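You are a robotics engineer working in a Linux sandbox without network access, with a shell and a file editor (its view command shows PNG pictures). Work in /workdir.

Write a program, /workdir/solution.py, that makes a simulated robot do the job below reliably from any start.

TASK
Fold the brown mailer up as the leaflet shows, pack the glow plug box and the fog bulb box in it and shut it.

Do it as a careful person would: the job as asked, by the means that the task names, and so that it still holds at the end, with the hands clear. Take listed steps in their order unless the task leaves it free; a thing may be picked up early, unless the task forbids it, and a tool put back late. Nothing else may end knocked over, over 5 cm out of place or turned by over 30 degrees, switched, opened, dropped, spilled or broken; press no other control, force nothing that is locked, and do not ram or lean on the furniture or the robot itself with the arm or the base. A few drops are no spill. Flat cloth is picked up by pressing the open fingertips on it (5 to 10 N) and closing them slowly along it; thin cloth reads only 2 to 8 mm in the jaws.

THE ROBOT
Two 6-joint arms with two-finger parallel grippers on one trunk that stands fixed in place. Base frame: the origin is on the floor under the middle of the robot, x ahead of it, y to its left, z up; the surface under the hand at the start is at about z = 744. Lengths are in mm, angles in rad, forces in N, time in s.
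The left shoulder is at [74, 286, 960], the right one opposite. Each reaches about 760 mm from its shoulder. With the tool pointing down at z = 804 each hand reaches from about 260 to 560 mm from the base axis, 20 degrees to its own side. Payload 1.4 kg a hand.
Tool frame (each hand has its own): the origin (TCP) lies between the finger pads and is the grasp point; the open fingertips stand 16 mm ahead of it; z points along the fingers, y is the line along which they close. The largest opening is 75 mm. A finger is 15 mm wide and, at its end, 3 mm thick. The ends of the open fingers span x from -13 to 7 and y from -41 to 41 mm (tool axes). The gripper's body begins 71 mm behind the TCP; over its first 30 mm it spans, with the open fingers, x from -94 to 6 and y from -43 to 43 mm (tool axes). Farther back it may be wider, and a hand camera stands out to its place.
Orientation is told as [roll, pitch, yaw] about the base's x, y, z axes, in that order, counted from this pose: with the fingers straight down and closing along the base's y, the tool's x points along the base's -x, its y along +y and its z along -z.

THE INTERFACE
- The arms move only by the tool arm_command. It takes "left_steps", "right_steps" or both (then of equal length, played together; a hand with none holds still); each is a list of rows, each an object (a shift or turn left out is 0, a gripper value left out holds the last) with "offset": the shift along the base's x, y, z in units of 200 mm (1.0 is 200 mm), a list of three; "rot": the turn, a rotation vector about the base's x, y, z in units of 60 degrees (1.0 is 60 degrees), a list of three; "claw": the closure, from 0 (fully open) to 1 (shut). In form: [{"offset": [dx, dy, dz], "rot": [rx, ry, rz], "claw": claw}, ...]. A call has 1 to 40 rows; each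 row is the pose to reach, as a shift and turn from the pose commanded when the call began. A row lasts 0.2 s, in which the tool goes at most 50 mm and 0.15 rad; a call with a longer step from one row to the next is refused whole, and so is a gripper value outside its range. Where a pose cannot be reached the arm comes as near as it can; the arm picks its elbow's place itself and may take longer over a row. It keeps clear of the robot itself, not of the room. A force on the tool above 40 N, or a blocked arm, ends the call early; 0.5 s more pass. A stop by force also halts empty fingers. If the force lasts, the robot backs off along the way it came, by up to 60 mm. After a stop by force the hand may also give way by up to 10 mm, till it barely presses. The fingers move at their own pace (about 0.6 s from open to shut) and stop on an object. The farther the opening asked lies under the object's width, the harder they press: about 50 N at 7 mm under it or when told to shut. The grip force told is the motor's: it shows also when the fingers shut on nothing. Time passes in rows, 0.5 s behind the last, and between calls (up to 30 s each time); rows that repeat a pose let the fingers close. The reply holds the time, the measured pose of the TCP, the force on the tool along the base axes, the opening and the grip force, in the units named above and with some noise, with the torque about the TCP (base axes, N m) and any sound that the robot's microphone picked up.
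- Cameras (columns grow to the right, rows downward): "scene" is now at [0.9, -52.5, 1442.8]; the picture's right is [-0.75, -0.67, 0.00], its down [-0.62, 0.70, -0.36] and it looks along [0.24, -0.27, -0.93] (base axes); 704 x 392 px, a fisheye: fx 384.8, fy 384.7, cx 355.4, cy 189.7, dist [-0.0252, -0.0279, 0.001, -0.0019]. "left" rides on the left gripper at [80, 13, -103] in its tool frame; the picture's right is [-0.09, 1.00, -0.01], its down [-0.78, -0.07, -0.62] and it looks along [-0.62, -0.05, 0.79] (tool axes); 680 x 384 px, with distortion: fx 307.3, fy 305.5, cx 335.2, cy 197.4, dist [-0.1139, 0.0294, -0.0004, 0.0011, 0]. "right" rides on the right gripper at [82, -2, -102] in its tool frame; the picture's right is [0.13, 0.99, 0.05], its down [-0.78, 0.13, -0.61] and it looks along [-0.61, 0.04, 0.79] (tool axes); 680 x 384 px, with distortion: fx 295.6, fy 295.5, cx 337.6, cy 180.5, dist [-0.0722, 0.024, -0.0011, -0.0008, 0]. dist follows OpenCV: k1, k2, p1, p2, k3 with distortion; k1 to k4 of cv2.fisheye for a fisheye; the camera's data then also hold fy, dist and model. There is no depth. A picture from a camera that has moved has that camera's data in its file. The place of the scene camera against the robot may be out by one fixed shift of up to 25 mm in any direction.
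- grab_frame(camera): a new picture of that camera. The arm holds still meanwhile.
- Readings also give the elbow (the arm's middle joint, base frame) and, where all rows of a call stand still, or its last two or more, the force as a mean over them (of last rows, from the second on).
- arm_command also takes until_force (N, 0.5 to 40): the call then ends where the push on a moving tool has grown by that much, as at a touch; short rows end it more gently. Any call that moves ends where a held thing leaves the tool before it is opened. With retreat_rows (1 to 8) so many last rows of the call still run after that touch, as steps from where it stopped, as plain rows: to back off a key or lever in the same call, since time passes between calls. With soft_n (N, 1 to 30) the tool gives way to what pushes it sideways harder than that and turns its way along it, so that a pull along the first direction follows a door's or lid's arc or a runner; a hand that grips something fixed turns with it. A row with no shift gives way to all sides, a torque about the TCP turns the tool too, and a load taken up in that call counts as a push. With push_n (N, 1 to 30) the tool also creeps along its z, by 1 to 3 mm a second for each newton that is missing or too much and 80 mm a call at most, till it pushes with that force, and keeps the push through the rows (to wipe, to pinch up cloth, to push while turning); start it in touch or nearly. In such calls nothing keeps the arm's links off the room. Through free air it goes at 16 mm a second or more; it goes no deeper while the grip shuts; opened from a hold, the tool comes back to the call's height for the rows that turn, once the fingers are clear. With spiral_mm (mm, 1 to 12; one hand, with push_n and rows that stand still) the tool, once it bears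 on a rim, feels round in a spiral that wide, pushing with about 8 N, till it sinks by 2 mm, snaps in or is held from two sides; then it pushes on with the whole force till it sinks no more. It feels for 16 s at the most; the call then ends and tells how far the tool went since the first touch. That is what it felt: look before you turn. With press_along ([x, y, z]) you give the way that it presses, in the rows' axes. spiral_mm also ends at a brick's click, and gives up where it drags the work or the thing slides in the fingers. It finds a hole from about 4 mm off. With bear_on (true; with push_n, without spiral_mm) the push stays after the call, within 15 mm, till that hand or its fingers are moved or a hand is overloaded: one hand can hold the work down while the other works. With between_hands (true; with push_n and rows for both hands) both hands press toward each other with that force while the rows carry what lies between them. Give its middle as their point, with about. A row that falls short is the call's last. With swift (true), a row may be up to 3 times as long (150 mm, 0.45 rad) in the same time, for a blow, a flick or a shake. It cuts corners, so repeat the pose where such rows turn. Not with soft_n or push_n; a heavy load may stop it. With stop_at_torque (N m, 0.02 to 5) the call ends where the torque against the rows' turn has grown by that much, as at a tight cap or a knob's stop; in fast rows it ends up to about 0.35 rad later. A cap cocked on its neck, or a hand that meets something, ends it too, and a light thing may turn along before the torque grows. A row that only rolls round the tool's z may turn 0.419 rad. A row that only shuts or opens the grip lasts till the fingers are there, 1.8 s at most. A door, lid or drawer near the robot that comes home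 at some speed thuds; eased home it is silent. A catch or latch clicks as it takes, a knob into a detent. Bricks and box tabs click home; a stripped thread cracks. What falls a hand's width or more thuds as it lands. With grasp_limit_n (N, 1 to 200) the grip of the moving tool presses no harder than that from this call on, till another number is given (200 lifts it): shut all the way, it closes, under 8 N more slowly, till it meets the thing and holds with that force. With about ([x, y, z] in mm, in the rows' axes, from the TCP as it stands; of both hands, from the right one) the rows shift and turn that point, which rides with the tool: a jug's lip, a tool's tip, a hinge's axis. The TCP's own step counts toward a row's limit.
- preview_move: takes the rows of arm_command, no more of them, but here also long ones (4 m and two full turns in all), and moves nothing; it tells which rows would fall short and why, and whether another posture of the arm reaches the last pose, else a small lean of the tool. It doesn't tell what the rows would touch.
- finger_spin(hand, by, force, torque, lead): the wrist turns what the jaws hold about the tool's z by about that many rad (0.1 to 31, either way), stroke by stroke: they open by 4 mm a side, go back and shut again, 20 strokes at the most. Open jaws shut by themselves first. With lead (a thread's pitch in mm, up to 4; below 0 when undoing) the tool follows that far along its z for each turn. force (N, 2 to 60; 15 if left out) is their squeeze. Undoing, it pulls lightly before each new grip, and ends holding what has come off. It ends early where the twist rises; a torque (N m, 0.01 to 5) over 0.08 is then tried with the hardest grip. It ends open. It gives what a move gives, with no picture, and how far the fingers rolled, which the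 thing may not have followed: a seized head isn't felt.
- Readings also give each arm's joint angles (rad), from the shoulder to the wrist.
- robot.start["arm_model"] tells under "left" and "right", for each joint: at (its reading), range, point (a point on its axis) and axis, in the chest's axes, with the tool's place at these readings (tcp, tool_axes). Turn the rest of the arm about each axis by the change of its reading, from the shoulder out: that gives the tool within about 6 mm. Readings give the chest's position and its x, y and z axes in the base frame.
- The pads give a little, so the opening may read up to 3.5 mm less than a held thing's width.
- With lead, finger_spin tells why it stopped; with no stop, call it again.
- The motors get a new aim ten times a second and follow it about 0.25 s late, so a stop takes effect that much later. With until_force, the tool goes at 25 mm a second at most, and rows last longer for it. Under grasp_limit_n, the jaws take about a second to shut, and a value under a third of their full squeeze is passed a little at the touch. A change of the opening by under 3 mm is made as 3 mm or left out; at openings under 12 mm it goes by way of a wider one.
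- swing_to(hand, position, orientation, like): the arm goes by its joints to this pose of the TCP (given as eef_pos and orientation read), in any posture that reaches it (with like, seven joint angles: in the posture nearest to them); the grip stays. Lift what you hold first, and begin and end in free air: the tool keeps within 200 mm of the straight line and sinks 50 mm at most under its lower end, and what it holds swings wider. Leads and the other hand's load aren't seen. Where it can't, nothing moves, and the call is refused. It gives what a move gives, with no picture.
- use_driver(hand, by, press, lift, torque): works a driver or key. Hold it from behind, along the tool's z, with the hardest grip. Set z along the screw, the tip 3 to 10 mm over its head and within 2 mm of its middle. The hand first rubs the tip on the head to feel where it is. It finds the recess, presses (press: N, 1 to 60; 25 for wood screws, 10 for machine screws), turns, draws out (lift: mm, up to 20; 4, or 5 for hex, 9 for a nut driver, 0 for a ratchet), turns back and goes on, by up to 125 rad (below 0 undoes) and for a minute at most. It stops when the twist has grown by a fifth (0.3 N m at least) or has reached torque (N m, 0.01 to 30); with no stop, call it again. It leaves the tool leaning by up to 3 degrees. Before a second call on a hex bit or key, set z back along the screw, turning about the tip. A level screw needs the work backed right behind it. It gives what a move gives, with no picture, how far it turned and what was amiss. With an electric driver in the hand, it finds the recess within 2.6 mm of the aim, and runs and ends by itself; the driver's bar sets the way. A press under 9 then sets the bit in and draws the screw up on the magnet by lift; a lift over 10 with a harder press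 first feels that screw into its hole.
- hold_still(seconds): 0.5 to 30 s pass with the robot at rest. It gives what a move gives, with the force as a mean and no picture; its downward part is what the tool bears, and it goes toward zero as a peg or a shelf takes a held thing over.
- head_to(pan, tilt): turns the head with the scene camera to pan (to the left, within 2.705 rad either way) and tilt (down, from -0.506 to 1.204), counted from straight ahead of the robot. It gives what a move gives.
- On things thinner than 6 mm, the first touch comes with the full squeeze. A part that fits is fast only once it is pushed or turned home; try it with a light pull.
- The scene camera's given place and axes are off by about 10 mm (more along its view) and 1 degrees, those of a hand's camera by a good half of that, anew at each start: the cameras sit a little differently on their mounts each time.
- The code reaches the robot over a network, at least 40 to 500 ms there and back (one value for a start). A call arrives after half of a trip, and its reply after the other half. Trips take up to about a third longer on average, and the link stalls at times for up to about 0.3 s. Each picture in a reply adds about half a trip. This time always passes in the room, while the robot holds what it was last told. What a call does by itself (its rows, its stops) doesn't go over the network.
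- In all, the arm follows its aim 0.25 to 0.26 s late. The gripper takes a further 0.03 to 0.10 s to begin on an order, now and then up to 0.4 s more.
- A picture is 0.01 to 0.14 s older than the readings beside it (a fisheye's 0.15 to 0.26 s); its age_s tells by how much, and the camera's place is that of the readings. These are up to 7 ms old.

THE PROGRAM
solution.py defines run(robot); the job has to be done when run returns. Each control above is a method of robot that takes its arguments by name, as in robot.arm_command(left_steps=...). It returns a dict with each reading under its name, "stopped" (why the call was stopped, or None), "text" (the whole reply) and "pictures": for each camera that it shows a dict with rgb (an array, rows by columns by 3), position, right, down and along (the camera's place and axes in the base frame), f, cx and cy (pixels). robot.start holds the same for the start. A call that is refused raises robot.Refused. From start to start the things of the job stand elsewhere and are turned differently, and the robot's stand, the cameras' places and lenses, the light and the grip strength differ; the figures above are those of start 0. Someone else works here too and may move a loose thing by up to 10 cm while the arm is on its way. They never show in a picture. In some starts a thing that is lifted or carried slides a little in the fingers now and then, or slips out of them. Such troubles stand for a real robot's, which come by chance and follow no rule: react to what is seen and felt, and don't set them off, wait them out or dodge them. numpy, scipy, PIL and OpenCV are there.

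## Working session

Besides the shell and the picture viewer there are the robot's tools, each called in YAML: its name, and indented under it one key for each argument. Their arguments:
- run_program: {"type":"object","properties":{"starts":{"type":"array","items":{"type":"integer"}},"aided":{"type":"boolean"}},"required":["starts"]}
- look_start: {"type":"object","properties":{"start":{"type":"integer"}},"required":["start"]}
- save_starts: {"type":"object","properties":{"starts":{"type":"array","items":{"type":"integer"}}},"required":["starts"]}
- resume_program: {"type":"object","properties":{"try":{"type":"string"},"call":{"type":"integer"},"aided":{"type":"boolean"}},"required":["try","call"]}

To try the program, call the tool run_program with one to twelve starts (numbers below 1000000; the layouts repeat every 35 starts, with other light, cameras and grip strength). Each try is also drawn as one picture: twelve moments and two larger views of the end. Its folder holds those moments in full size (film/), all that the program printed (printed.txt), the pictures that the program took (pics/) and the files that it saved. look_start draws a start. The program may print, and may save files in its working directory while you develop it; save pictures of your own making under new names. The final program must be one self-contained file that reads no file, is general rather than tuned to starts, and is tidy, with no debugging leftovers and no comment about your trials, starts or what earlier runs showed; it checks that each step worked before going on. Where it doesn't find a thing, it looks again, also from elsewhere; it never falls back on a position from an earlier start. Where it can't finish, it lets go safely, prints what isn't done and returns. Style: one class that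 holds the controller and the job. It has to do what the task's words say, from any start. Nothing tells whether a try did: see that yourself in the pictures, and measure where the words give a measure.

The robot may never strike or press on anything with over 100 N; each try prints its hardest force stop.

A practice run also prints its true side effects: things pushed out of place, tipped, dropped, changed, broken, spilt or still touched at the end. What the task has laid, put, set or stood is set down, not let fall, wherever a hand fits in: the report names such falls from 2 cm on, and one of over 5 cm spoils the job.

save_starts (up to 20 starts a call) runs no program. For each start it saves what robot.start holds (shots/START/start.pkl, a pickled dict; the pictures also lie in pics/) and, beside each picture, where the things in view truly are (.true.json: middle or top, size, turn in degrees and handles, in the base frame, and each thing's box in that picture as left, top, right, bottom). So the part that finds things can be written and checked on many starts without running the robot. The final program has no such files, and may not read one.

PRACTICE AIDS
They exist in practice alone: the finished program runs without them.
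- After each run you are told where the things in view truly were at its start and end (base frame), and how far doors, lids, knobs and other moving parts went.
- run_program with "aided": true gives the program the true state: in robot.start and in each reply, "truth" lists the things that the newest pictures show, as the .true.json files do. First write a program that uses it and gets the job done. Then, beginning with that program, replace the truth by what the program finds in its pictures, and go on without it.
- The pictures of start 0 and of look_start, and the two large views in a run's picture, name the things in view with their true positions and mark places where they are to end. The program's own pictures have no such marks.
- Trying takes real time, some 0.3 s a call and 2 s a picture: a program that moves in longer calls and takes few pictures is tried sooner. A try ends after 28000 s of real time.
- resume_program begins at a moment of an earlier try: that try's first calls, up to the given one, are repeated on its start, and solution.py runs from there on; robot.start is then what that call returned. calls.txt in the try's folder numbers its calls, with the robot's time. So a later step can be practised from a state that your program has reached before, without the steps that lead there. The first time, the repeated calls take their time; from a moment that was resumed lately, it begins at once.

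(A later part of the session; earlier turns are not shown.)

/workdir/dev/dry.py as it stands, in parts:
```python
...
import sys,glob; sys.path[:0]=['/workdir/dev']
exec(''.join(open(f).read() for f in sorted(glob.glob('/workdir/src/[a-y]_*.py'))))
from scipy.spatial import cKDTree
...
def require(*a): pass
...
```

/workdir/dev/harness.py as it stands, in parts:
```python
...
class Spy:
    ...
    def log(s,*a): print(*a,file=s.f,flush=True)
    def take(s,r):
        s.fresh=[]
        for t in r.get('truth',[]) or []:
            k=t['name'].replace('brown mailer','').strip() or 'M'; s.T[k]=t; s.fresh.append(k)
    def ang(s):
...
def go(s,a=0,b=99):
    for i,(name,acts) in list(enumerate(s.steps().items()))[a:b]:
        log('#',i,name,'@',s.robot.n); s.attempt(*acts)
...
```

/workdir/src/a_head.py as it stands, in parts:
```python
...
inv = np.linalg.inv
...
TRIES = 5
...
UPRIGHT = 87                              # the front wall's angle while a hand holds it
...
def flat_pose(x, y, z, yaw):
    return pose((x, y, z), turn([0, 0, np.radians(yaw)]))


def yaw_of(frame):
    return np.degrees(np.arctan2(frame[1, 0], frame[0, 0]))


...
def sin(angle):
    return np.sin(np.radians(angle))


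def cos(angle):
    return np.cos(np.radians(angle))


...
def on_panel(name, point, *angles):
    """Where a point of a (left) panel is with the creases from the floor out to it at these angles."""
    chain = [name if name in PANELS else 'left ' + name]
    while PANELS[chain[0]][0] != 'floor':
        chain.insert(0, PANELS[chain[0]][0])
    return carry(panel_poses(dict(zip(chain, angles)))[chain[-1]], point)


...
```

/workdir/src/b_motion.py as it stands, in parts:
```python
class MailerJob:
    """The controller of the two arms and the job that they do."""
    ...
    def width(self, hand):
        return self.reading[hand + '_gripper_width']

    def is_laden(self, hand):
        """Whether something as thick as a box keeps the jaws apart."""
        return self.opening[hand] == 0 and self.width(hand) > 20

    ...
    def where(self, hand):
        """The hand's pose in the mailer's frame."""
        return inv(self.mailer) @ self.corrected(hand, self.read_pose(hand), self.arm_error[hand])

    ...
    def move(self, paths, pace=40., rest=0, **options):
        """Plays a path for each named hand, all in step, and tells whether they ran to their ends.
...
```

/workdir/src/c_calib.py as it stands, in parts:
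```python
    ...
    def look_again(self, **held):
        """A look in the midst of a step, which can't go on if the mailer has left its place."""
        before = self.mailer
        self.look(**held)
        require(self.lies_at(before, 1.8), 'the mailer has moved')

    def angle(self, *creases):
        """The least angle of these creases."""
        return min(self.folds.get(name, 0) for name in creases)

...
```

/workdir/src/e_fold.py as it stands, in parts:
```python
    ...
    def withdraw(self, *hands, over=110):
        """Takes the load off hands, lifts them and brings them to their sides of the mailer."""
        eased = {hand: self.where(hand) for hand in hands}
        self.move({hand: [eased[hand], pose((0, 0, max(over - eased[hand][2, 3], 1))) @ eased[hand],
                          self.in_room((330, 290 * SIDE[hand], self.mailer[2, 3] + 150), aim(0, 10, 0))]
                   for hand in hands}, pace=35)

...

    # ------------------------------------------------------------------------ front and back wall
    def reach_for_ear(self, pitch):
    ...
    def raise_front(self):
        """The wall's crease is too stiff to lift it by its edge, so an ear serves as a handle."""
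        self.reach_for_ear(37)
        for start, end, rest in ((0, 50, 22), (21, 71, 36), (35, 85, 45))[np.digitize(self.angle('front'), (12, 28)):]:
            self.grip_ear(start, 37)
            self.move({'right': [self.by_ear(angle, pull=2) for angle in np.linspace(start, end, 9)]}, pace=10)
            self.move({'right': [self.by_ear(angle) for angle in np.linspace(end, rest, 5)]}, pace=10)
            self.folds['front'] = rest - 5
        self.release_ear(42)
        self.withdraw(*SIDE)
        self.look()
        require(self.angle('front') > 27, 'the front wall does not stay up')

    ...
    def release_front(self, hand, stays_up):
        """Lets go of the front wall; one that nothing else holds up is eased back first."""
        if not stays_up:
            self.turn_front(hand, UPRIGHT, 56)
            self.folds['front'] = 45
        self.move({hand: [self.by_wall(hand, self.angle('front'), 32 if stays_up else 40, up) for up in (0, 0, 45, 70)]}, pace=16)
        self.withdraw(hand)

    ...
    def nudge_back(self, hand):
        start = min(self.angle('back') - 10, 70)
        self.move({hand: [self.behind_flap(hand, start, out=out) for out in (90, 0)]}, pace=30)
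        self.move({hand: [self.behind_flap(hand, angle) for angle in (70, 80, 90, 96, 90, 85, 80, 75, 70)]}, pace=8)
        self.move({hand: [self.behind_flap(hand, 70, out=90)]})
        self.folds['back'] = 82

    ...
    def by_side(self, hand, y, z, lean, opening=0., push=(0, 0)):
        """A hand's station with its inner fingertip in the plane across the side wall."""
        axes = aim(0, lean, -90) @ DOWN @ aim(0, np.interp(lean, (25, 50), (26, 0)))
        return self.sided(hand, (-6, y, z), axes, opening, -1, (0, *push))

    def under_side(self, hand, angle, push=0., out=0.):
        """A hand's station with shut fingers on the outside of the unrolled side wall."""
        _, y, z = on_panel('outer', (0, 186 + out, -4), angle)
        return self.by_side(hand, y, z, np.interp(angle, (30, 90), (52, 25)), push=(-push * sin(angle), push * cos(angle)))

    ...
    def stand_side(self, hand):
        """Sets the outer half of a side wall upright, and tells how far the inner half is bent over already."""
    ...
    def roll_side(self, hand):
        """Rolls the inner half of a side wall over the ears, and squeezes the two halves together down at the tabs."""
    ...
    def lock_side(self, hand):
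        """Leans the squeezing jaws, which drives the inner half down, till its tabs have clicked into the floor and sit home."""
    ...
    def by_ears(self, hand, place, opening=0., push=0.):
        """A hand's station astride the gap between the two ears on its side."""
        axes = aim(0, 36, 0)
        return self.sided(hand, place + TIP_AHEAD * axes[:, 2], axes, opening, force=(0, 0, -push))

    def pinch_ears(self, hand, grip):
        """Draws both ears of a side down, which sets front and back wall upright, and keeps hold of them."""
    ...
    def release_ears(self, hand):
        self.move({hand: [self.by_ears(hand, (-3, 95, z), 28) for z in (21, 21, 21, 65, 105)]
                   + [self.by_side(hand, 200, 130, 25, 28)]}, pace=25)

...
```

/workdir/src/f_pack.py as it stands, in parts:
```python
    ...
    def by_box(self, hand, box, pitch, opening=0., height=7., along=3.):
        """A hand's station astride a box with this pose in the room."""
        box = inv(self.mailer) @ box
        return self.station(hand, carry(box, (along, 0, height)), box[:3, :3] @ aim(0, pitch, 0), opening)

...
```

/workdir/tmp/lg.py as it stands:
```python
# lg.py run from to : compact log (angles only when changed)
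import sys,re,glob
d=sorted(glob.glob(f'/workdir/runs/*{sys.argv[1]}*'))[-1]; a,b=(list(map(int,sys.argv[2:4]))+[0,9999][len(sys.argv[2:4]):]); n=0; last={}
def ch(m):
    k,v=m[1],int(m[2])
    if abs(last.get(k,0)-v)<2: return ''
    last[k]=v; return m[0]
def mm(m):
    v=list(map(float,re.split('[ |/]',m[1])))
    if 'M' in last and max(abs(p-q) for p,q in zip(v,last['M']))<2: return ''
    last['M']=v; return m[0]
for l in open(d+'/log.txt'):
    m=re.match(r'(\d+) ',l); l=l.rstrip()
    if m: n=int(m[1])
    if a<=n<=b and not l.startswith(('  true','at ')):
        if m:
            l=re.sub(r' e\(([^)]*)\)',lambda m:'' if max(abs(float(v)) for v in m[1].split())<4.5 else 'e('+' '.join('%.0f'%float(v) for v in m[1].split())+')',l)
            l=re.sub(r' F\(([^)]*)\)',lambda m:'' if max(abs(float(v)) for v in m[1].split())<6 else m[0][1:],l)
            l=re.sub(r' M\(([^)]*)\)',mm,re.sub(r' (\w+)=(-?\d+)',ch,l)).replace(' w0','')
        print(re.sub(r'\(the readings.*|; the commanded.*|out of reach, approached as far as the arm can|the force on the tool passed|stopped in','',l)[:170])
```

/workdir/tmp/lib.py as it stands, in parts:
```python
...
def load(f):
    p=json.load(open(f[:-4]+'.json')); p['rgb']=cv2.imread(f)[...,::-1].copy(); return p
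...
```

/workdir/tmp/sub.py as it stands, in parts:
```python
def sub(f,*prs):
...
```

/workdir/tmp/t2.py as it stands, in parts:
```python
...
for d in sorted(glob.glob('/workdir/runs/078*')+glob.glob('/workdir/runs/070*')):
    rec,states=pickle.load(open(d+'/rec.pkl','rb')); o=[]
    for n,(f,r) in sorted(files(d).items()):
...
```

```bash
cd /workdir && for s in 70 72 73; do a=$(grep '^# 7' runs/080_start$s/log.txt | awk '{print $NF}'); b=$(grep '^# 8' runs/080_start$s/log.txt | awk '{print $NF}'); echo == $s; python3 tmp/lg.py 080_start$s $((a+14)) $b; done
```

```text
== 70
197 r(-33 -109 -17)e(32 14 21)F(-4 -1 24) w3 M(11 1 2|0/0) F=88 lbe=90 lfe=92 low=36 rbe=91 rfe=91 row=37
198 r(-10 -100 -4)e(11 6 10)F(-4 -0 15) w2
199 look (430 -2|1) u0.00 back:91
200 l(-60 61 96) w32 B=90
201 l(-95 294 150) w32
202 l(2 63 173)
203 l(26 63 177) M(19 -0 2|-3/0) L=-8
204 l(26 163 177)
205 look (437 -5|-1) u0.00 lid:-5
206 l(-7 182 29) M(10 4 2|-1/0)
207 l(-8 100 94) liw=2 low=89 lwt=3
208 l(-10 84 31) w38 liw=30 lwt=98
209 l(-7 95 10) w9 lfe=90 liw=109 lwt=71
210 r(-7 -212 127) w28 M(12 -1 2|0/0) F=83 row=33
211 l(-23 108 -3)e(19 -28 10)F(1 4 21) w13 M(17 -18 2|0/0) liw=100 lwt=81 !! heard: click, click
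212 l(-7 95 10) w9 M(12 2 3|-1/0) F=86
213 l(-23 108 -3)e(15 -31 8)F(-2 8 21) w12 M(17 -20 2|0/0) liw=98 low=91
214 l(-7 95 10) w9 M(15 3 2|-1/0) liw=100 L=-6
215 l(-7 83 98) w75
216 l(-115 292 150) w75
217 look (441 -3|-2) u0.00 front:83 lid:-3 lbe:90 rbe:91 lo:90 ro:37 lt:84 li:96
# 8 roll the right wall @ 217
== 72
210 r(7 -96 20) w3 M(-3 -6 2|0/0) B=80 F=86 lbe=92 lfe=92 low=39 rbe=93 rfe=93 row=32
211 r(-33 -109 -17)e(32 12 21)F(-3 -1 24) w3 M(-5 -5 2|0/0) rbe=91 rfe=91
212 r(-9 -100 -4)e(12 5 10)F(-3 -2 7) w2
213 look (432 1|1) u0.00 back:89
214 l(-60 61 96) w32 B=86
215 l(-96 291 150) w32 L=4
216 l(2 63 173)
217 l(26 63 177) M(3 -5 2|-4/0) L=-2
218 l(26 163 177)
219 look (438 -1|-2) u0.00 back:86 lid:-4
220 l(-8 182 29) M(-4 -3 2|-1/0)
221 l(-8 100 94) liw=2 low=88 lwt=3
222 l(-10 84 31) w38 liw=32 lwt=96
223 l(-7 95 10) w8 M(-4 -5 2|-1/0) lbe=90 lfe=90 liw=111 low=90 lwt=69
224 r(-7 -212 127) w28 M(-4 -7 2|-1/0)
225 l(-23 108 -3)e(21 -33 11)F(3 4 23) w11 M(4 -30 2|0/0) liw=103 lwt=78
226 l(-7 95 10) w8 M(-3 -3 2|-1/0) B=83 F=83 lwt=76
227 l(-23 108 -3)e(19 -37 8)F(-1 9 20) w10 M(5 -32 2|-1/0) liw=100 lwt=80 row=34 !! heard: click, click
228 l(-7 95 10) w8 M(4 -3 4|-1/0) B=88 F=86
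229 l(-23 108 -3)e(16 -34 8)F(-1 10 23) w11 M(9 -28 2|0/0) liw=98 lwt=83
230 l(-7 95 10) w8 M(6 -4 3|-2/0)
231 l(-7 83 98) w75 lwt=81
232 l(-120 286 150) w75
233 look (448 -0|-3) u0.00 front:81 lid:-1 lbe:90 lo:90 ro:35 lt:84 li:96
# 8 roll the right wall @ 233
== 73
199 r(-33 -109 -17)e(32 11 20)F(-6 -2 26) w3 M(-12 -5 3|-1/0) B=91 F=87 lbe=90 lfe=92 low=35 rbe=92 rfe=92 row=39
200 r(-10 -100 -4)e(12 4 9)F(-3 -2 19) w2
201 look (433 2|1) u0.00 ERR(-1 4|0) back:92 rfe:95
202 l(-60 61 96) w32 M(-11 -7 3|-1/0)
203 l(-97 290 150) w32
204 l(2 63 173)
205 l(26 63 177) M(-4 -7 3|-4/0) L=-7
206 l(26 163 177)
207 look (441 -4|-2) u0.00 lid:-6
208 l(-7 182 29) M(-12 -2 3|-1/0)
209 l(-8 100 94) liw=2 low=90 lwt=4
210 l(-10 84 31) w38 liw=25 lwt=99
211 l(-7 95 10) w9 lfe=90 liw=110 lwt=70
212 r(-7 -212 127) w28 M(-12 -7 3|-0/0) F=84
213 l(-23 108 -3)e(19 -26 11)F(-2 7 24) w13 M(-6 -23 3|-0/0) liw=98 lwt=82 !! heard: click, click
214 l(-7 95 10) w8 M(-10 -4 4|-0/0) F=86
215 l(-23 108 -3)e(16 -32 9)F(-4 6 22) w12 M(-6 -28 3|-0/0) liw=95 lwt=86 row=32
216 l(-7 95 10) w9 M(-7 -3 5|-1/0) lwt=84
217 l(-7 82 98) w75 M(-7 -3 3|-1/0)
218 l(-119 290 150) w75 rfe=90
219 look (446 -1|-3) u0.00 front:81 lbe:90 lo:90 ro:34 lt:84 li:96
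# 8 roll the right wall @ 219
```

```bash
cd /workdir && cat > tmp/br.py <<'E'
import glob,re,pickle,numpy as np,sys
src=''.join(open(f).read() for f in sorted(glob.glob('/workdir/src/[a-y]_*.py')))
exec(src)
for d in sorted(glob.glob('runs/0[78]*')):
    try: L=open(d+'/log.txt').read().split('\n'); rec,states=pickle.load(open(d+'/rec.pkl','rb'))
    except Exception as e: continue
    R={r['n']:r for r in rec}
    def T(n):
        o={}
        for k in range(max(n-6,min(R)),n+1):
            for t in R.get(k,{}).get('truth',[]) or []: o[t['name'].replace('brown mailer','').strip() or 'M']=t
        return o
    for i,l in enumerate(L):
        m=re.match(r'(\d+) r\((-?\d+) (-9\d) (\d+)\).* w([0-6]) ',l)
        if m and ' w28' in L[i-1]:
            n=int(m[1]); j=MailerJob.__new__(MailerJob); j.__dict__.update(pickle.loads(states[n])); out=[]
            for k in (n,n+2):
                j.reading=R[k]; t=T(k); y=yaw_of(j.mailer); M=j.t2w@flat_pose(*t['M']['centre'][:2],0,(t['M']['yaw']+180)%180-90)
                p=(inv(M)@j.mailer@j.where('right'))[:3,3]
                out.append('tip(%4.1f %5.1f %4.1f) w%.1f B%.0f F%.0f'%(*p,j.width('right'),t['back wall']['now'],t['front wall']['now']))
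            t=T(n+6); print(d[5:],n,*out,'| later B%.0f F%.0f'%(t['back wall']['now'],t['front wall']['now']),'grip %.0f'%R[n]['right_finger_force'])
E
python3 tmp/br.py
```

```text
074_start34 227 tip( 7.7 -96.2 19.1) w2.7 B80 F86 tip( 1.8 -94.2  6.4) w2.3 B91 F88 | later B91 F88 grip 13
075_start34 227 tip( 3.4 -95.1 18.5) w2.3 B80 F86 tip(-1.2 -94.1  5.8) w2.3 B80 F87 | later B90 F87 grip 13
078_start36 207 tip( 5.4 -95.8 17.4) w2.6 B79 F86 tip( 2.9 -94.7  6.7) w2.2 B79 F86 | later B88 F86 grip 13
078_start46 193 tip( 5.1 -94.7 18.8) w2.7 B79 F85 tip( 1.4 -95.4  6.6) w2.4 B89 F87 | later B88 F87 grip 13
078_start49 199 tip( 4.8 -95.6 20.2) w2.8 B79 F86 tip( 0.9 -96.8  7.0) w2.4 B91 F87 | later B91 F87 grip 13
078_start57 199 tip( 4.6 -94.0 18.1) w2.6 B79 F86 tip( 3.3 -97.5  6.7) w2.2 B83 F88 | later B83 F88 grip 15
078_start62 223 tip( 6.1 -93.6 19.7) w2.7 B79 F86 tip( 2.0 -95.3  7.3) w2.2 B90 F87 | later B90 F87 grip 13
078_start67 194 tip( 5.5 -94.9 18.6) w2.7 B79 F86 tip( 3.3 -95.7  6.6) w2.4 B88 F89 | later B88 F88 grip 13
080_start70 196 tip( 1.1 -93.7 18.2) w2.5 B80 F86 tip(-0.1 -93.7  6.1) w2.2 B80 F88 | later B90 F88 grip 13
080_start72 210 tip( 5.9 -94.0 19.5) w2.7 B80 F86 tip( 3.2 -94.2  6.3) w2.2 B80 F87 | later B86 F87 grip 13
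080_start73 198 tip( 4.1 -92.5 18.4) w2.6 B80 F86 tip( 1.8 -94.1  5.8) w2.3 B91 F87 | later B91 F87 grip 12
080_start74 221 tip( 4.3 -95.1 18.1) w2.5 B80 F86 tip( 1.6 -93.9  6.7) w2.2 B88 F87 | later B88 F87 grip 15
080_start76 211 tip( 3.2 -92.4 19.5) w2.7 B80 F85 tip( 0.8 -93.2  6.5) w2.3 B90 F86 | later B90 F86 grip 12
080_start78 197 tip( 6.5 -93.0 19.5) w2.7 B80 F86 tip( 1.3 -93.8  6.0) w2.4 B92 F87 | later B92 F87 grip 13
081_start78 238 tip( 3.9 -94.2 17.5) w2.6 B79 F86 tip( 1.6 -94.9  5.9) w2.4 B88 F88 | later B79 F86 grip 13
081_start78 250 tip( 2.8 -94.5 19.8) w2.4 B79 F87 tip( 2.6 -95.3  7.4) w2.2 B79 F90 | later B79 F87 grip 22
081_start78 263 tip( 2.3 -96.3 17.9) w2.0 B79 F87 tip( 1.3 -96.0 10.2) w2.2 B83 F90 | later B84 F91 grip 31
081_start78 307 tip( 3.3 -95.2 18.9) w2.4 B78 F86 tip(-0.1 -95.2  6.5) w2.4 B89 F88 | later B79 F86 grip 12
081_start78 319 tip( 2.9 -93.7 19.0) w2.4 B78 F87 tip( 2.3 -96.0  7.4) w2.2 B88 F90 | later B79 F87 grip 22
081_start78 331 tip( 2.0 -95.9 19.0) w2.0 B78 F87 tip( 2.7 -98.1 10.1) w2.0 B77 F92 | later B77 F92 grip 31
081_start78 381 tip( 3.1 -95.1 19.5) w2.6 B79 F80 tip( 0.1 -95.2  6.3) w2.2 B90 F82 | later B79 F80 grip 13
081_start78 394 tip( 0.7 -95.6 17.6) w2.2 B79 F80 tip(-0.3 -95.7  5.9) w2.4 B88 F83 | later B79 F81 grip 21
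081_start78 407 tip( 1.0 -95.7 17.7) w2.0 B79 F80 tip( 1.0 -93.5 11.4) w2.2 B82 F84 | later B83 F86 grip 31
081_start78 452 tip( 1.3 -95.8 19.3) w2.2 B79 F84 tip(-0.3 -94.2 10.8) w2.2 B80 F87 | later B79 F84 grip 22
081_start78 465 tip( 1.5 -94.8 18.1) w2.0 B79 F84 tip( 0.7 -94.6 10.6) w2.2 B80 F87 | later B80 F87 grip 31
```

```bash
cd /workdir && cat tmp/sub.py && cd tmp && python3 - <<'E'
from sub import sub
sub('b_', """        self.clicks = 0
""", """        self.load = None                      # the hand that carries a box, and the box's width
        self.clicks = 0
""",
("    def is_laden(self, hand):", "    @staticmethod"), "",
"        steps, loads = {}, {hand: self.width(hand) for hand in rows if self.is_laden(hand)}\n", "        steps = {}\n",
"        require(all(self.width(hand) > width - 6 for hand, width in loads.items()), 'a box has slipped out of the jaws')\n", "        self.check_load()\n",
"    def shift(self, hand, by, **options):", '''    def check_load(self):
        """Notes when a carried box has left the jaws, which is a failure unless they were opened."""
        if self.load:
            hand, width = self.load
            if self.opening[hand] > 0 or self.width(hand) < width - 6:
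                self.load = None
                require(self.opening[hand] > 0, 'a box has slipped out of the jaws')

    def shift(self, hand, by, **options):''')
sub('f_', """        self.move({hand: [self.by_box(hand, box, pitch, height=22)]}, pace=15)
        return self.is_laden(hand)
""", """        self.move({hand: [self.by_box(hand, box, pitch, height=22)]}, pace=15)
        if self.width(hand) > 20:
            self.load = hand, self.width(hand)
        return bool(self.load)
""")
sub('h_', "            if self.is_laden(hand):\n", "            if self.load and hand == self.load[0]:\n")
sub('e_', "    def pinch_ears(self, hand, grip):", "    def pinch_ears(self, hand):",
"rest=7, grasp_limit_n=grip)", "rest=7, grasp_limit_n=12)",
"self.by_ears(hand, (-3, 95, 28), 28)", "self.by_ears(hand, (-3, 95, 28.5), 28)",
("        for grip in (12, 20, 30):", "        self.release_front('left', True)\n        self.lean_lid"), '''        for tries_left in reversed(range(TRIES)):
            self.nudge_back('right')
            self.look_again(front=UPRIGHT)
            sprung = self.angle('back')
            self.pinch_ears('right')
            self.look_again(front=UPRIGHT, lid=self.angle('lid'), flap=self.angle('flap'))
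            if self.angle('back') > sprung + 5:
                break
            require(tries_left, 'the back wall does not come upright')
            self.release_ears('right')
            self.withdraw('right')
''')
E
cd .. && sed -n 20,30p src/b_motion.py && sed -n '/def roll_left_side/,$p' src/e_fold.py && cat tmp/e.py && cat dev/build.py
```

```text
def sub(f,*prs):
    import glob; f=glob.glob('/workdir/src/'+f+'*')[0]; s=open(f).read()
    for a,b in zip(prs[::2],prs[1::2]):
        if isinstance(a,tuple):
            i=s.index(a[0]); j=s.index(a[1],i+1) if a[1] else len(s); s=s[:i]+b+s[j:]
        else:
            assert a in s,a; s=s.replace(a,b)
    open(f,'w').write(s)
        self.grip_pitch = 0.
        self.scene_camera = self.backdrop = self.edge = self.leaflet = None

    # ------------------------------------------------------------------------------------- motion
    def read_pose(self, hand):
        axes = Rotation.from_euler('xyz', self.reading[hand + '_orientation']).as_matrix() @ DOWN
        return pose(self.reading[hand + '_eef_pos'], axes, (0, 0, -TIP_AHEAD))

    def width(self, hand):
        return self.reading[hand + '_gripper_width']

    def roll_left_side(self):
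        """The first side wall only goes over its ears while the other hand keeps front and back wall upright."""
        self.grip_front('left')
        for tries_left in reversed(range(TRIES)):
            self.nudge_back('right')
            self.look_again(front=UPRIGHT)
            sprung = self.angle('back')
            self.pinch_ears('right')
            self.look_again(front=UPRIGHT, lid=self.angle('lid'), flap=self.angle('flap'))
            if self.angle('back') > sprung + 5:
                break
            require(tries_left, 'the back wall does not come upright')
            self.release_ears('right')
            self.withdraw('right')
        self.release_front('left', True)
        self.lean_lid('left')
        self.look_again(front=UPRIGHT)
        self.roll_side('left')
        self.release_ears('right')
        self.lock_side('left')

    def roll_right_side(self):
        self.grip_front('left')
        self.roll_side('right')
        self.release_front('left', True)
        self.lock_side('right')

class Dev(MailerJob):
    def main(s):
        s.go(7,9 if N0>200 else 99)
# build.py exp.py [try call]  -> solution.py with harness
import sys,glob,pickle,zlib,base64
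src=''.join(open(f).read() for f in sorted(glob.glob('/workdir/src/[a-y]_*.py')))
st={}
a=sys.argv[2:]
for run,n in zip(a[::2],map(int,a[1::2])):
    rec,states=pickle.load(open(f'/workdir/runs/{run}/rec.pkl','rb'))
    r=[r for r in rec if r['n']<=n and 'left_eef_pos' in r]
    r=r[-1] if r else None
    st[(run,n)]=(r['time_s'],r['left_eef_pos']+r['right_eef_pos'],base64.b85encode(zlib.compress(states[n])).decode())
open('/workdir/solution.py','w').write(src+open('/workdir/dev/harness.py').read()+f'STATES={st!r}\n'+open(sys.argv[1]).read())
import py_compile; py_compile.compile('/workdir/solution.py',doraise=True)
```

```bash
cd /workdir && sed -i 's/(-3, 95, 28.5), 28/(-3, 95, 30), 28/' src/e_fold.py && echo "MailerJob.load=None" >> dev/harness.py && cat > tmp/e.py <<'E'

class Dev(MailerJob):
    def main(s):
        s.go(7,9)
E
python3 dev/build.py tmp/e.py 080_start78 183 080_start78 224
```

```text
(no output)
```

resume_program:
  try: "080_start78"
  call: 224
  aided: true

```text
start 78: the program ran to its end; ended at 1048 s after 171 calls; force stops 15, the hardest at 55 N; side effects: none; picture: runs/083_start78/film.png
truly, at the start (base frame, mm): brown mailer middle [452.0, -93.0, 745.0], turned -38.0 degrees; glow plug box middle [510.0, 354.0, 756.0], turned -24.0 degrees; brown mailer inside top [454.0, -89.0, 747.0], turned -38.0 degrees; fog bulb box middle [373.0, -400.0, 757.0], turned 175.0 degrees; brown mailer front wall middle [400.0, -157.0, 745.0], turned to 0.0 degrees (shut 90.0, open 0.0); brown mailer left front ear middle [307.0, -82.0, 745.0], turned to -0.0 degrees (shut 90.0, open 0.0); brown mailer right front ear middle [495.0, -231.0, 745.0], turned to -0.0 degrees (shut 90.0, open 0.0); brown mailer left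 outer wall middle [354.0, -15.0, 745.0], turned to -0.0 degrees (shut 90.0, open 0.0); brown mailer left wall top middle [330.0, 4.0, 745.0], turned to 0.0 degrees (shut 90.0, open 0.0); brown mailer right outer wall middle [550.0, -170.0, 745.0], turned to -0.0 degrees (shut 90.0, open 0.0); brown mailer left inner wall middle [307.0, 22.0, 745.0], turned to 0.0 degrees (shut 90.0, open 0.0); brown mailer right wall top middle [573.0, -189.0, 745.0], turned to 0.0 degrees (shut 90.0, open 0.0); brown mailer back wall middle [503.0, -27.0, 745.0], turned to -0.0 degrees (shut 90.0, open 0.0); brown mailer right inner wall middle [596.0, -207.0, 745.0], turned to 0.0 degrees (shut 90.0, open 0.0); brown mailer left back ear middle [409.0, 46.0, 745.0], turned to 0.0 degrees (shut 90.0, open 0.0); brown mailer right back ear middle [596.0, -103.0, 745.0], turned to 0.0 degrees (shut 90.0, open 0.0)
truly, at the end (base frame, mm): brown mailer middle [461.0, -102.0, 745.0], turned -87.0 degrees; glow plug box middle [408.0, 392.0, 756.0], turned -1.0 degrees; brown mailer inside top [465.0, -102.0, 747.0], turned -87.0 degrees; fog bulb box middle [373.0, -400.0, 757.0], turned 175.0 degrees; brown mailer right inner wall middle [470.0, -274.0, 789.0], turned to 1.0 degrees (shut 90.0, open 0.0); brown mailer right front ear middle [413.0, -199.0, 780.0], turned to 90.7 degrees (shut 90.0, open 0.0); brown mailer right wall top middle [469.0, -249.0, 774.0], turned to 0.8 degrees (shut 90.0, open 0.0); brown mailer right outer wall middle [468.0, -223.0, 759.0], turned to 30.0 degrees (shut 90.0, open 0.0); brown mailer front wall middle [388.0, -106.0, 765.0], turned to 50.3 degrees (shut 90.0, open 0.0); brown mailer right back ear middle [506.0, -194.0, 776.0], turned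 to 89.9 degrees (shut 90.0, open 0.0); brown mailer right lid wing middle [565.0, -203.0, 845.0], turned to 0.2 degrees (shut 90.0, open 0.0)
truly, parts that move: brown mailer front wall turns from 90 (shut) to 0 (open) degrees: 0 at the start, 0 to 90.5 on the way, 50.3 at the end; brown mailer left front ear turns from 90 (shut) to 0 (open) degrees: -0 at the start, -0 to 172 on the way, 78.1 at the end; brown mailer right front ear turns from 90 (shut) to 0 (open) degrees: -0 at the start, -0 to 172 on the way, 90.7 at the end; brown mailer left outer wall turns from 90 (shut) to 0 (open) degrees: -0 at the start, -0 to 94.7 on the way, 47.8 at the end; brown mailer left wall top turns from 90 (shut) to 0 (open) degrees: 0 at the start, -10.9 to 78.5 on the way, 15.5 at the end; brown mailer right outer wall turns from 90 (shut) to 0 (open) degrees: -0 at the start, -0.1 to 84.7 on the way, 30 at the end; brown mailer left inner wall turns from 90 (shut) to 0 (open) degrees: 0 at the start, 0 to 132.4 on the way, 67.8 at the end; brown mailer right wall top turns from 90 (shut) to 0 (open) degrees: 0 at the start, -0.1 to 5.9 on the way, 0.8 at the end
Setback: the tabs of the left wall do not click home.
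Setback: the tabs of the left wall do not click home.
Setback: the tabs of the left wall do not click home.
Setback: the right hand has missed the front wall.
Setback: the tabs of the left wall do not click home.
```

```bash
cd /workdir && python3 tmp/lg.py 083_start78 234 258; ls runs/083_start78/film | head -20; sed -n '/def under_side/,/def raise_side/p' src/e_fold.py | head -3; cat tmp/pic.py
```

```text
234 look (429 -5|-1) u0.00 back:79 lid:-4
235 r(5 -95 56)e(-5 1 -1) w28 M(6 3 1|0/0) F=86 lbe=89 lfe=85 liw=63 low=52 lwt=37 rbe=90 rfe=90 row=35
236 r(5 -95 21) w28 B=79
237 r(7 -96 21) w28
238 r(7 -96 21) w3
239 r(-32 -109 -17)e(32 14 20)F(-3 -1 23) w3 M(4 3 1|1/0) F=88 row=33
240 r(-9 -100 -3)e(12 6 10)F(-4 -2 8) w2
241 look (428 -4|-0) u0.00 back:92
242 l(-61 55 108) w32 B=92
243 l(-100 293 150) w32 L=-4
244 l(2 63 173) M(6 2 1|0/0)
245 l(26 63 177) M(13 3 2|-3/0) L=-16
246 l(26 163 177)
247 look (435 -4|-4) u0.00 lid:-14
248 l(-8 126 50) w63 M(5 3 2|1/0)
249 l(-7 81 60)e(-2 5 -5) w48 M(12 -0 3|-2/1) lfe=88 liw=66 llw=29 low=74 lwt=43 rbe=92
250 l(-10 84 31)e(-0 -4 10)F(-8 6 23) w39 M(10 -0 1|-1/0) lfe=108 liw=107 low=87 lwt=15
251 l(-7 95 10)e(4 -15 24) w42 M(10 2 2|-1/1) lfe=91 liw=131 low=84 lwt=-4 !!  row 4 (left hand):  its limit at 52 N 
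252 r(-7 -212 127) w28 M(3 -1 3|-1/1) lfe=89
253 l(-21 105 -5)e(-6 -8 13) w8 M(-14 2 3|-1/1) B=81 F=80 liw=123 low=90 lwt=56 !!  row 9 (left hand): the held thing left the tool
254 l(-21 105 -5)e(2 -19 8)F(-3 9 30) w19 r(-7 -212 127) w28 M(-4 -13 1|-3/0) liw=120 lwt=59
255 l(-7 95 10) w8 M(8 5 4|0/0) liw=124 lwt=56
256 l(-21 105 -5)e(14 -23 8)F(-4 8 28) w17 M(13 -17 1|0/0) liw=120 lwt=59 row=36
257 l(-7 95 10) w8 M(6 4 2|0/0) liw=124 lwt=56
258 l(-21 105 -5)e(15 -23 10)F(-2 5 26) w17 M(13 -17 1|0/0) liw=120 lwt=59
00_0s.png
01_54s.png
02_108s.png
03_175s.png
04_294s.png
05_464s.png
06_665s.png
07_727s.png
08_810s.png
09_902s.png
10_961s.png
11_1048s.png
    def under_side(self, hand, angle, push=0., out=0.):
        """A hand's station with shut fingers on the outside of the unrolled side wall."""
        _, y, z = on_panel('outer', (0, 186 + out, -4), angle)
# pic.py run call [call..] : crops of scene pictures taken by these calls -> tmp/a.png
import sys,glob,pickle,cv2,numpy as np
def files(d):
    rec=pickle.load(open(d+'/rec.pkl','rb'))[0]; g=[r for r in rec if r['call']=='grab_frame']
    fs=sorted(glob.glob(d+'/pics/*.png'),key=lambda f:int(f.split('/')[-1].split('_')[0]))
    return {r['n']:(f,r) for r,f in zip(g[::-1],fs[::-1])}
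if __name__=='__main__':
    d=sorted(glob.glob(f'/workdir/runs/*{sys.argv[1]}*'))[-1]; F=files(d); ims=[]
    for n in map(int,sys.argv[2:]):
        n=min(F,key=lambda k:abs(k-n)); im=cv2.imread(F[n][0])
        im=cv2.resize(im[50:270,230:470],None,fx=2,fy=2,interpolation=cv2.INTER_CUBIC) if 'scene' in F[n][0] else cv2.resize(im[::-1,::-1][:,130:550],(480,440))
        ims.append(cv2.putText(im.copy(),str(n),(5,20),0,.7,(0,0,255),2))
    while len(ims)>3 and len(ims)%3: ims.append(ims[0]*0)
    cv2.imwrite('/workdir/tmp/a.png',np.vstack([np.hstack(ims[i:i+3]) for i in range(0,len(ims),3)]))
```

```bash
cd /workdir/tmp && python3 - <<'E'
from sub import sub
sub('e_', ("    def under_side(self", "    def raise_side"), '''    def on_side(self, hand, angle, bend=0., push=0., reach=28., gap=0.):
        """A hand's station with its inner fingertip on the side wall's inner half, which is bent over so far."""
        inner, slope = np.clip(self.angle(hand + ' inner'), max(bend / 10, bend - 98), bend), angle + bend
        _, y, z = on_panel('inner', (0, 158 + reach, -gap - np.interp(slope, (90, 180), (4, 0))), angle, bend - inner, inner)
        lean = np.interp(slope, (30, 90, 150, 195, 220), (52, 25, 18, 15, 8))
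        span = 98 + 53.5 * cos(angle) + np.interp(bend, (0, 50, 95, 125), (2, 12, 12, 3)) - y
        return self.by_side(hand, y, z, lean, max(span, 0) / cos(lean), (-push * max(sin(slope), 0), push * cos(slope)))

''',
"self.under_side(hand, angle, 1) for angle in range(10, 91, 10)", "self.on_side(hand, angle, push=1) for angle in range(10, 91, 10)",
"[self.under_side(hand, angle) for angle in (70, 50, 25)] + [self.under_side(hand, 25, out=60)]", "[self.on_side(hand, angle) for angle in (70, 50, 25)] + [self.on_side(hand, 25, reach=88)]",
("    def stand_side(self", "        self.clicks *= "), '''    def roll_side(self, hand):
        """Rolls the inner half of a side wall over the ears, and squeezes the two halves together down at the tabs.

        The fingertip starts near the two creases and slides away from them, so that the lower one bends first."""
        start, bent = self.angle(hand + ' outer'), self.angle(hand + ' top') + self.angle(hand + ' inner')
        if bent < 40:
            start = 22
            self.move({hand: [self.on_side(hand, angle, reach=reach) for angle, reach in ((35, 98), (start, 88), (start, 22))]})
        else:
            self.move({hand: [self.on_side(hand, start, bent, reach=18, gap=gap) for gap in (70, 12)]})
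        self.move({hand: [self.on_side(hand, angle, bent, 1 + bent / 60, 18) for angle in np.linspace(start + 8, 90, 7)]}, pace=14)
        self.move({hand: [self.on_side(hand, 90, *stage) for stage in np.linspace((bent + 12, 3.5, 19), (130, 2, 35), 9)]}, pace=8)
''')
E
cd .. && sed -n '/def roll_side/,/def lock_side/p' src/e_fold.py | tail -7; sed -n 1,12p dev/dry.py | cut -c1-200; python3 dev/dry.py 430 0 "{'front':87,'back':91,'lid':-13,'left front ear':90,'left back ear':90,'right front ear':90,'right back ear':90,'left outer':52,'left top':37,'left inner':63}" "s.roll_side('left')";  python3 dev/dry.py 430 0 "{'front':87,'back':91,'lid':-13,'left front ear':90,'left back ear':90,'right front ear':90,'right back ear':90,'left outer':38}" "s.roll_side('left')"; python3 dev/build.py tmp/e.py 080_start78 183 080_start78 224 083_start78 247
```

```text
        self.move({hand: [self.on_side(hand, 90, *stage) for stage in np.linspace((bent + 12, 3.5, 19), (130, 2, 35), 9)]}, pace=8)
        self.clicks *= self.angle(hand + ' top') + self.angle(hand + ' inner') > 150
        self.move({hand: [self.by_side(hand, y, 7, 0, 101 - y) for y in (63, 63, 63, 70, 77, 84)]
                   + [self.by_side(hand, 95, 7, 0)]}, pace=8, rest=1)
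        self.folds.update({hand + ' outer': 55, hand + ' top': 40, hand + ' inner': 65})     # unless the tabs take

    def lock_side(self, hand):
# offline check: python3 dev/dry.py X yaw "folds-dict" "stmt; stmt"
import sys,glob; sys.path[:0]=['/workdir/dev']
exec(''.join(open(f).read() for f in sorted(glob.glob('/workdir/src/[a-y]_*.py'))))
from scipy.spatial import cKDTree
import traceback
def require(*a): pass
def box(x,y,z,st=7): return np.stack(np.meshgrid(*[np.linspace(a,b,max(2,int(abs(b-a)/st)+1)) for a,b in(x,y,z)]),-1).reshape(-1,3)
def cyl(c,r,z): return np.array([[c[0]+r*cos(a),c[1]+r*sin(a),k] for a in range(0,360,20) for k in np.arange(z[0],z[1],7)])
def parts(w,C={}):
    w=int(w/4)*4
    if w not in C:
        f=[]
X 430.0
 2 roll_side l.finger~left inner 6@9/10
 3 roll_side l.finger~left inner 0@4/12; l.finger~left front ear 1@10/12
X 430.0
 1 roll_side l.finger~left inner 7@0/14
 3 roll_side l.finger~left front ear 8@2/11; l.finger~left inner 1@8/11; l.body~left inner 2@6/11
```

resume_program:
  try: "080_start78"
  call: 183
  aided: true

```text
start 78: the program ran to its end; ended at 599 s after 54 calls; force stops 0; side effects: none; picture: runs/084_start78/film.png
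truly, at the start (base frame, mm): brown mailer middle [452.0, -93.0, 745.0], turned -38.0 degrees; glow plug box middle [510.0, 354.0, 756.0], turned -24.0 degrees; brown mailer inside top [454.0, -89.0, 747.0], turned -38.0 degrees; fog bulb box middle [373.0, -400.0, 757.0], turned 175.0 degrees; brown mailer front wall middle [400.0, -157.0, 745.0], turned to 0.0 degrees (shut 90.0, open 0.0); brown mailer left front ear middle [307.0, -82.0, 745.0], turned to -0.0 degrees (shut 90.0, open 0.0); brown mailer right front ear middle [495.0, -231.0, 745.0], turned to -0.0 degrees (shut 90.0, open 0.0); brown mailer left outer wall middle [354.0, -15.0, 745.0], turned to -0.0 degrees (shut 90.0, open 0.0); brown mailer left wall top middle [330.0, 4.0, 745.0], turned to 0.0 degrees (shut 90.0, open 0.0); brown mailer right outer wall middle [550.0, -170.0, 745.0], turned to -0.0 degrees (shut 90.0, open 0.0); brown mailer left inner wall middle [307.0, 22.0, 745.0], turned to 0.0 degrees (shut 90.0, open 0.0); brown mailer right wall top middle [573.0, -189.0, 745.0], turned to 0.0 degrees (shut 90.0, open 0.0); brown mailer back wall middle [503.0, -27.0, 745.0], turned to -0.0 degrees (shut 90.0, open 0.0); brown mailer right inner wall middle [596.0, -207.0, 745.0], turned to 0.0 degrees (shut 90.0, open 0.0); brown mailer left back ear middle [409.0, 46.0, 745.0], turned to 0.0 degrees (shut 90.0, open 0.0); brown mailer right back ear middle [596.0, -103.0, 745.0], turned to 0.0 degrees (shut 90.0, open 0.0)
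truly, at the end (base frame, mm): brown mailer middle [443.0, -2.0, 745.0], turned -90.0 degrees; glow plug box middle [408.0, 392.0, 756.0], turned -1.0 degrees; brown mailer inside top [447.0, -2.0, 747.0], turned -90.0 degrees; fog bulb box middle [373.0, -400.0, 757.0], turned 175.0 degrees; brown mailer right wall top middle [444.0, -97.0, 799.0], turned to 84.5 degrees (shut 90.0, open 0.0); brown mailer right front ear middle [412.0, -98.0, 771.0], turned to 89.5 degrees (shut 90.0, open 0.0); brown mailer left wall top middle [442.0, 93.0, 799.0], turned to 82.0 degrees (shut 90.0, open 0.0); brown mailer right outer wall middle [444.0, -101.0, 772.0], turned to 89.5 degrees (shut 90.0, open 0.0); brown mailer left outer wall middle [442.0, 96.0, 772.0], turned to 89.5 degrees (shut 90.0, open 0.0); brown mailer right lid wing middle [512.0, -108.0, 853.0], turned to 0.0 degrees (shut 90.0, open 0.0); brown mailer left lid wing middle [510.0, 105.0, 853.0], turned to 0.4 degrees (shut 90.0, open 0.0); brown mailer right inner wall middle [444.0, -94.0, 773.0], turned to 94.7 degrees (shut 90.0, open 0.0); brown mailer left inner wall middle [442.0, 89.0, 773.0], turned to 97.2 degrees (shut 90.0, open 0.0); brown mailer right back ear middle [475.0, -97.0, 770.0], turned to 89.5 degrees (shut 90.0, open 0.0); brown mailer left back ear middle [474.0, 93.0, 770.0], turned to 89.5 degrees (shut 90.0, open 0.0); brown mailer front wall middle [386.0, -3.0, 771.0], turned to 89.5 degrees (shut 90.0, open 0.0)
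truly, parts that move: brown mailer front wall turns from 90 (shut) to 0 (open) degrees: 0 at the start, 0 to 89.5 on the way, 89.5 at the end; brown mailer left front ear turns from 90 (shut) to 0 (open) degrees: -0 at the start, -0 to 172 on the way, 89.5 at the end; brown mailer right front ear turns from 90 (shut) to 0 (open) degrees: -0 at the start, -0 to 172 on the way, 89.5 at the end; brown mailer left outer wall turns from 90 (shut) to 0 (open) degrees: -0 at the start, -0 to 90.6 on the way, 89.5 at the end; brown mailer left wall top turns from 90 (shut) to 0 (open) degrees: 0 at the start, 0 to 99.3 on the way, 82 at the end; brown mailer right outer wall turns from 90 (shut) to 0 (open) degrees: -0 at the start, -0.1 to 90.5 on the way, 89.5 at the end; brown mailer left inner wall turns from 90 (shut) to 0 (open) degrees: 0 at the start, 0 to 110.9 on the way, 97.2 at the end; brown mailer right wall top turns from 90 (shut) to 0 (open) degrees: 0 at the start, -0.1 to 98.8 on the way, 84.5 at the end
```

```bash
cd /workdir && python3 tmp/lg.py 084_start78 196 250
```

```text
196 r(7 -96 21) w28 M(6 2 1|-0/0) F=86 lbe=90 lfe=91 low=35 rbe=90 rfe=91 row=39
197 r(7 -96 21) w3 B=80 rbe=92
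198 r(-34 -108 -18)e(32 13 21)F(-5 -1 25) w3 B=92 row=37
199 r(-10 -100 -4)e(11 5 10)F(-6 -3 14) w2
200 look (433 0|1) u0.00 back:95
201 l(-60 61 96) w32 M(6 0 1|0/0)
202 l(-98 291 150) w32 L=4
203 l(2 63 173)
204 l(26 63 177) M(14 0 2|-4/0) L=-15
205 l(26 163 177)
206 look (441 -3|-3) u0.00 back:91 lid:-14
207 l(-7 176 27) M(5 4 1|1/0)
208 l(-8 100 84) liw=2 low=89 lwt=3
209 l(-10 84 31) w35 liw=31 lwt=99
210 l(-7 95 10) w8 liw=110 lwt=70
211 r(-7 -212 127) w28 M(5 -0 1|1/0)
212 l(-21 105 -5)e(16 -21 11)F(-2 8 26) w18 M(9 -15 1|1/0) F=84 liw=99 low=91 lwt=81 row=32 !! heard: click, click
213 l(-7 95 10) w8 M(5 5 2|1/0) F=86
214 l(-21 105 -5)e(14 -25 10)F(-3 10 26) w17 M(10 -18 1|1/0) lwt=83
215 l(-7 95 10) w8 M(8 3 3|-0/0)
216 l(-7 83 98) w75 M(8 4 1|-0/0) liw=97
217 l(-124 288 150) w75 rbe=90
218 look (444 -1|-4) u0.00 front:82 flap:5 lbe:90 lo:90 ro:35 lt:84 li:96
# 8 roll the right wall @ 218
219 look (444 -1|-4) u0.00 ERR flap:8
220 l(-68 61 71) w34 M(5 3 1|1/0)
221 l(-61 61 27) w2 M(6 3 7|1/5)
222 l(-57 61 27) w2 M(6 2 2|1/0) F=88
223 l(-57 61 27)e(6 -2 2) w2 M(13 1 2|0/1)
224 look (433 -2|-0) u0.00 front:87
225 r(-8 -176 27) M(5 3 2|0/1)
226 r(-8 -100 84) riw=2 row=88 rwt=3
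227 r(-10 -85 31)e(5 4 4) w38 riw=26 row=90 rwt=99
228 r(-7 -95 10)e(5 2 2) w8 M(4 6 1|1/0) riw=110 rwt=70
229 l(-60 61 96) w32
230 l(-104 291 150) w32 L=-13
231 r(-20 -105 -5)e(17 21 11)F(-1 -6 26) w18 M(11 20 1|-1/0) riw=97 rwt=84 !! heard: click, click
232 r(-7 -95 10) w8 M(6 -0 1|0/0)
233 r(-20 -105 -5)e(14 30 8)F(-3 -7 25) w16 M(14 30 1|-1/0) F=90 riw=93 rwt=88
234 r(-7 -95 10) w8 M(11 -0 2|0/0) B=90 riw=95 rwt=86
235 r(-7 -82 98) w75 rwt=84
236 r(-101 -289 150) w75
237 look (437 -5|0) u0.00 rfe:90 ro:90 rt:84 ri:96
t= 598.5
```

```bash
cd /workdir && cat > tmp/e.py <<'E'

class Dev(MailerJob):
    def main(s):
        s.roll_side('left'); s.release_ears('right'); s.lock_side('left')
E
python3 dev/build.py tmp/e.py 083_start78 247
```

```text
(no output)
```

resume_program:
  try: "083_start78"
  call: 247
  aided: true

```text
start 78: the program ran to its end; ended at 671 s after 15 calls; force stops 4, the hardest at 53 N; side effects: none; picture: runs/085_start78/film.png
truly, at the start (base frame, mm): brown mailer middle [452.0, -93.0, 745.0], turned -38.0 degrees; glow plug box middle [510.0, 354.0, 756.0], turned -24.0 degrees; brown mailer inside top [454.0, -89.0, 747.0], turned -38.0 degrees; fog bulb box middle [373.0, -400.0, 757.0], turned 175.0 degrees; brown mailer front wall middle [400.0, -157.0, 745.0], turned to 0.0 degrees (shut 90.0, open 0.0); brown mailer left front ear middle [307.0, -82.0, 745.0], turned to -0.0 degrees (shut 90.0, open 0.0); brown mailer right front ear middle [495.0, -231.0, 745.0], turned to -0.0 degrees (shut 90.0, open 0.0); brown mailer left outer wall middle [354.0, -15.0, 745.0], turned to -0.0 degrees (shut 90.0, open 0.0); brown mailer left wall top middle [330.0, 4.0, 745.0], turned to 0.0 degrees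 (shut 90.0, open 0.0); brown mailer right outer wall middle [550.0, -170.0, 745.0], turned to -0.0 degrees (shut 90.0, open 0.0); brown mailer left inner wall middle [307.0, 22.0, 745.0], turned to 0.0 degrees (shut 90.0, open 0.0); brown mailer right wall top middle [573.0, -189.0, 745.0], turned to 0.0 degrees (shut 90.0, open 0.0); brown mailer back wall middle [503.0, -27.0, 745.0], turned to -0.0 degrees (shut 90.0, open 0.0); brown mailer right inner wall middle [596.0, -207.0, 745.0], turned to 0.0 degrees (shut 90.0, open 0.0); brown mailer left back ear middle [409.0, 46.0, 745.0], turned to 0.0 degrees (shut 90.0, open 0.0); brown mailer right back ear middle [596.0, -103.0, 745.0], turned to 0.0 degrees (shut 90.0, open 0.0)
truly, at the end (base frame, mm): brown mailer middle [433.0, -2.0, 745.0], turned -93.0 degrees; glow plug box middle [408.0, 392.0, 756.0], turned -1.0 degrees; brown mailer inside top [437.0, -3.0, 747.0], turned -93.0 degrees; fog bulb box middle [373.0, -400.0, 757.0], turned 175.0 degrees; brown mailer right inner wall middle [425.0, -172.0, 793.0], turned to 0.9 degrees (shut 90.0, open 0.0); brown mailer right wall top middle [426.0, -148.0, 777.0], turned to 0.8 degrees (shut 90.0, open 0.0); brown mailer right outer wall middle [427.0, -123.0, 760.0], turned to 33.6 degrees (shut 90.0, open 0.0); brown mailer right lid wing middle [522.0, -113.0, 847.0], turned to 0.0 degrees (shut 90.0, open 0.0); brown mailer right front ear middle [376.0, -95.0, 780.0], turned to 90.1 degrees (shut 90.0, open 0.0); brown mailer right back ear middle [466.0, -99.0, 775.0], turned to 89.7 degrees (shut 90.0, open 0.0); brown mailer left wall top middle [439.0, 129.0, 791.0], turned to 25.0 degrees (shut 90.0, open 0.0); brown mailer left inner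 wall middle [438.0, 107.0, 807.0], turned to 73.2 degrees (shut 90.0, open 0.0); brown mailer left front ear middle [385.0, 97.0, 780.0], turned to 85.0 degrees (shut 90.0, open 0.0); brown mailer lid middle [527.0, -7.0, 846.0], turned to -14.2 degrees (shut 90.0, open 0.0); brown mailer front wall middle [360.0, 1.0, 766.0], turned to 51.5 degrees (shut 90.0, open 0.0); brown mailer back wall middle [495.0, -5.0, 771.0], turned to 76.7 degrees (shut 90.0, open 0.0)
truly, parts that move: brown mailer front wall turns from 90 (shut) to 0 (open) degrees: 0 at the start, 0 to 90.1 on the way, 51.5 at the end; brown mailer left front ear turns from 90 (shut) to 0 (open) degrees: -0 at the start, -0 to 130 on the way, 85 at the end; brown mailer right front ear turns from 90 (shut) to 0 (open) degrees: -0 at the start, -0 to 91 on the way, 90.1 at the end; brown mailer left outer wall turns from 90 (shut) to 0 (open) degrees: -0 at the start, -0 to 91.3 on the way, 52.5 at the end; brown mailer left wall top turns from 90 (shut) to 0 (open) degrees: 0 at the start, 0 to 60.7 on the way, 25 at the end; brown mailer right outer wall turns from 90 (shut) to 0 (open) degrees: -0 at the start, -0 to 34.9 on the way, 33.6 at the end; brown mailer left inner wall turns from 90 (shut) to 0 (open) degrees: 0 at the start, 0 to 123.3 on the way, 73.2 at the end; brown mailer right wall top turns from 90 (shut) to 0 (open) degrees: 0 at the start, 0 to 1 on the way, 0.8 at the end
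```

```bash
cd /workdir && python3 tmp/lg.py 085_start78
```

```text
from 083_start78 247
248 l(-7 134 71) w19 M(5 3 2|1/0) F=88 lbe=89 lfe=85 liw=63 low=52 lwt=37 rbe=91 rfe=91 row=33
249 l(-12 96 53)e(1 8 3)F(-2 5 10) w33 lfe=87 liw=70 low=66 lwt=47
250 l(-10 85 34)e(2 -1 12)F(-9 9 27) w36 lfe=128 liw=88 low=88 lwt=26
251 l(-7 95 10)e(2 -13 39)F(-2 2 15) w37 lbe=99 lfe=130 liw=93 low=91 lwt=20 !!  row 3 (left hand):  its limit at 53 N 
252 r(-7 -212 127) w28 B=92 liw=91 lwt=23 L=-16
253 l(-21 105 -5)e(23 -35 53)F(-1 2 6) w36 M(12 -8 1|1/0) B=90 lbe=113 lfe=121 liw=112 lwt=3 !!  row 7 (left hand):  its limit at 45 N 
254 l(-7 95 10)e(13 -26 36)F(-1 -0 8) w44 M(13 -12 1|1/0) F=90 liw=99 lwt=19 !!  row 7 (left hand):  its limit at 49 N 
255 l(-21 105 -5)e(30 -28 42)F(0 0 12) w8 M(16 -19 7|0/3) F=86 lbe=90 lfe=90 liw=123 lwt=56 row=31 !!  row 12 (left hand):  its limit at 46 N 
256 l(-7 95 10)e(-4 2 -1) w8 M(3 5 2|0/1) B=81 F=81
257 l(-21 105 -5)e(8 -13 8)F(-1 9 28) w19 M(7 -7 1|0/0) liw=120 lwt=59 row=33
258 l(-7 95 10) w8 M(4 6 1|0/0) liw=122 lwt=57
259 l(-21 105 -5)e(8 -14 7)F(-4 9 29) w19 M(9 -8 1|0/0) liw=118 lwt=61
260 l(-7 95 10) w8 M(4 6 2|0/0) liw=121 lwt=58
261 l(-7 83 98)e(-9 5 -7) w75 M(-2 2 1|1/0) B=77 F=52 lfe=85 liw=73 low=52 lwt=25 L=-14
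262 l(-127 285 150)e(-8 5 -6) w75
Traceback (most recent call last):
  File "solution.py", line 1663, in run
    try: j.main()
         ~~~~~~^^
  File "solution.py", line 1718, in main
    s.roll_side('left'); s.release_ears('right'); s.lock_side('left')
                                                  ~~~~~~~~~~~^^^^^^^^
  File "solution.py", line 1259, in lock_side
    require(self.clicks > 1, f'the tabs of the {hand} wall do not click home')
    ~~~~~~~^^^^^^^^^^^^^^^^^^^^^^^^^^^^^^^^^^^^^^^^^^^^^^^^^^^^^^^^^^^^^^^^^^^
  File "solution.py", line 86, in require
    raise Failure(trouble)
<run_path>.Failure: the tabs of the left wall do not click home

t= 671.0
```

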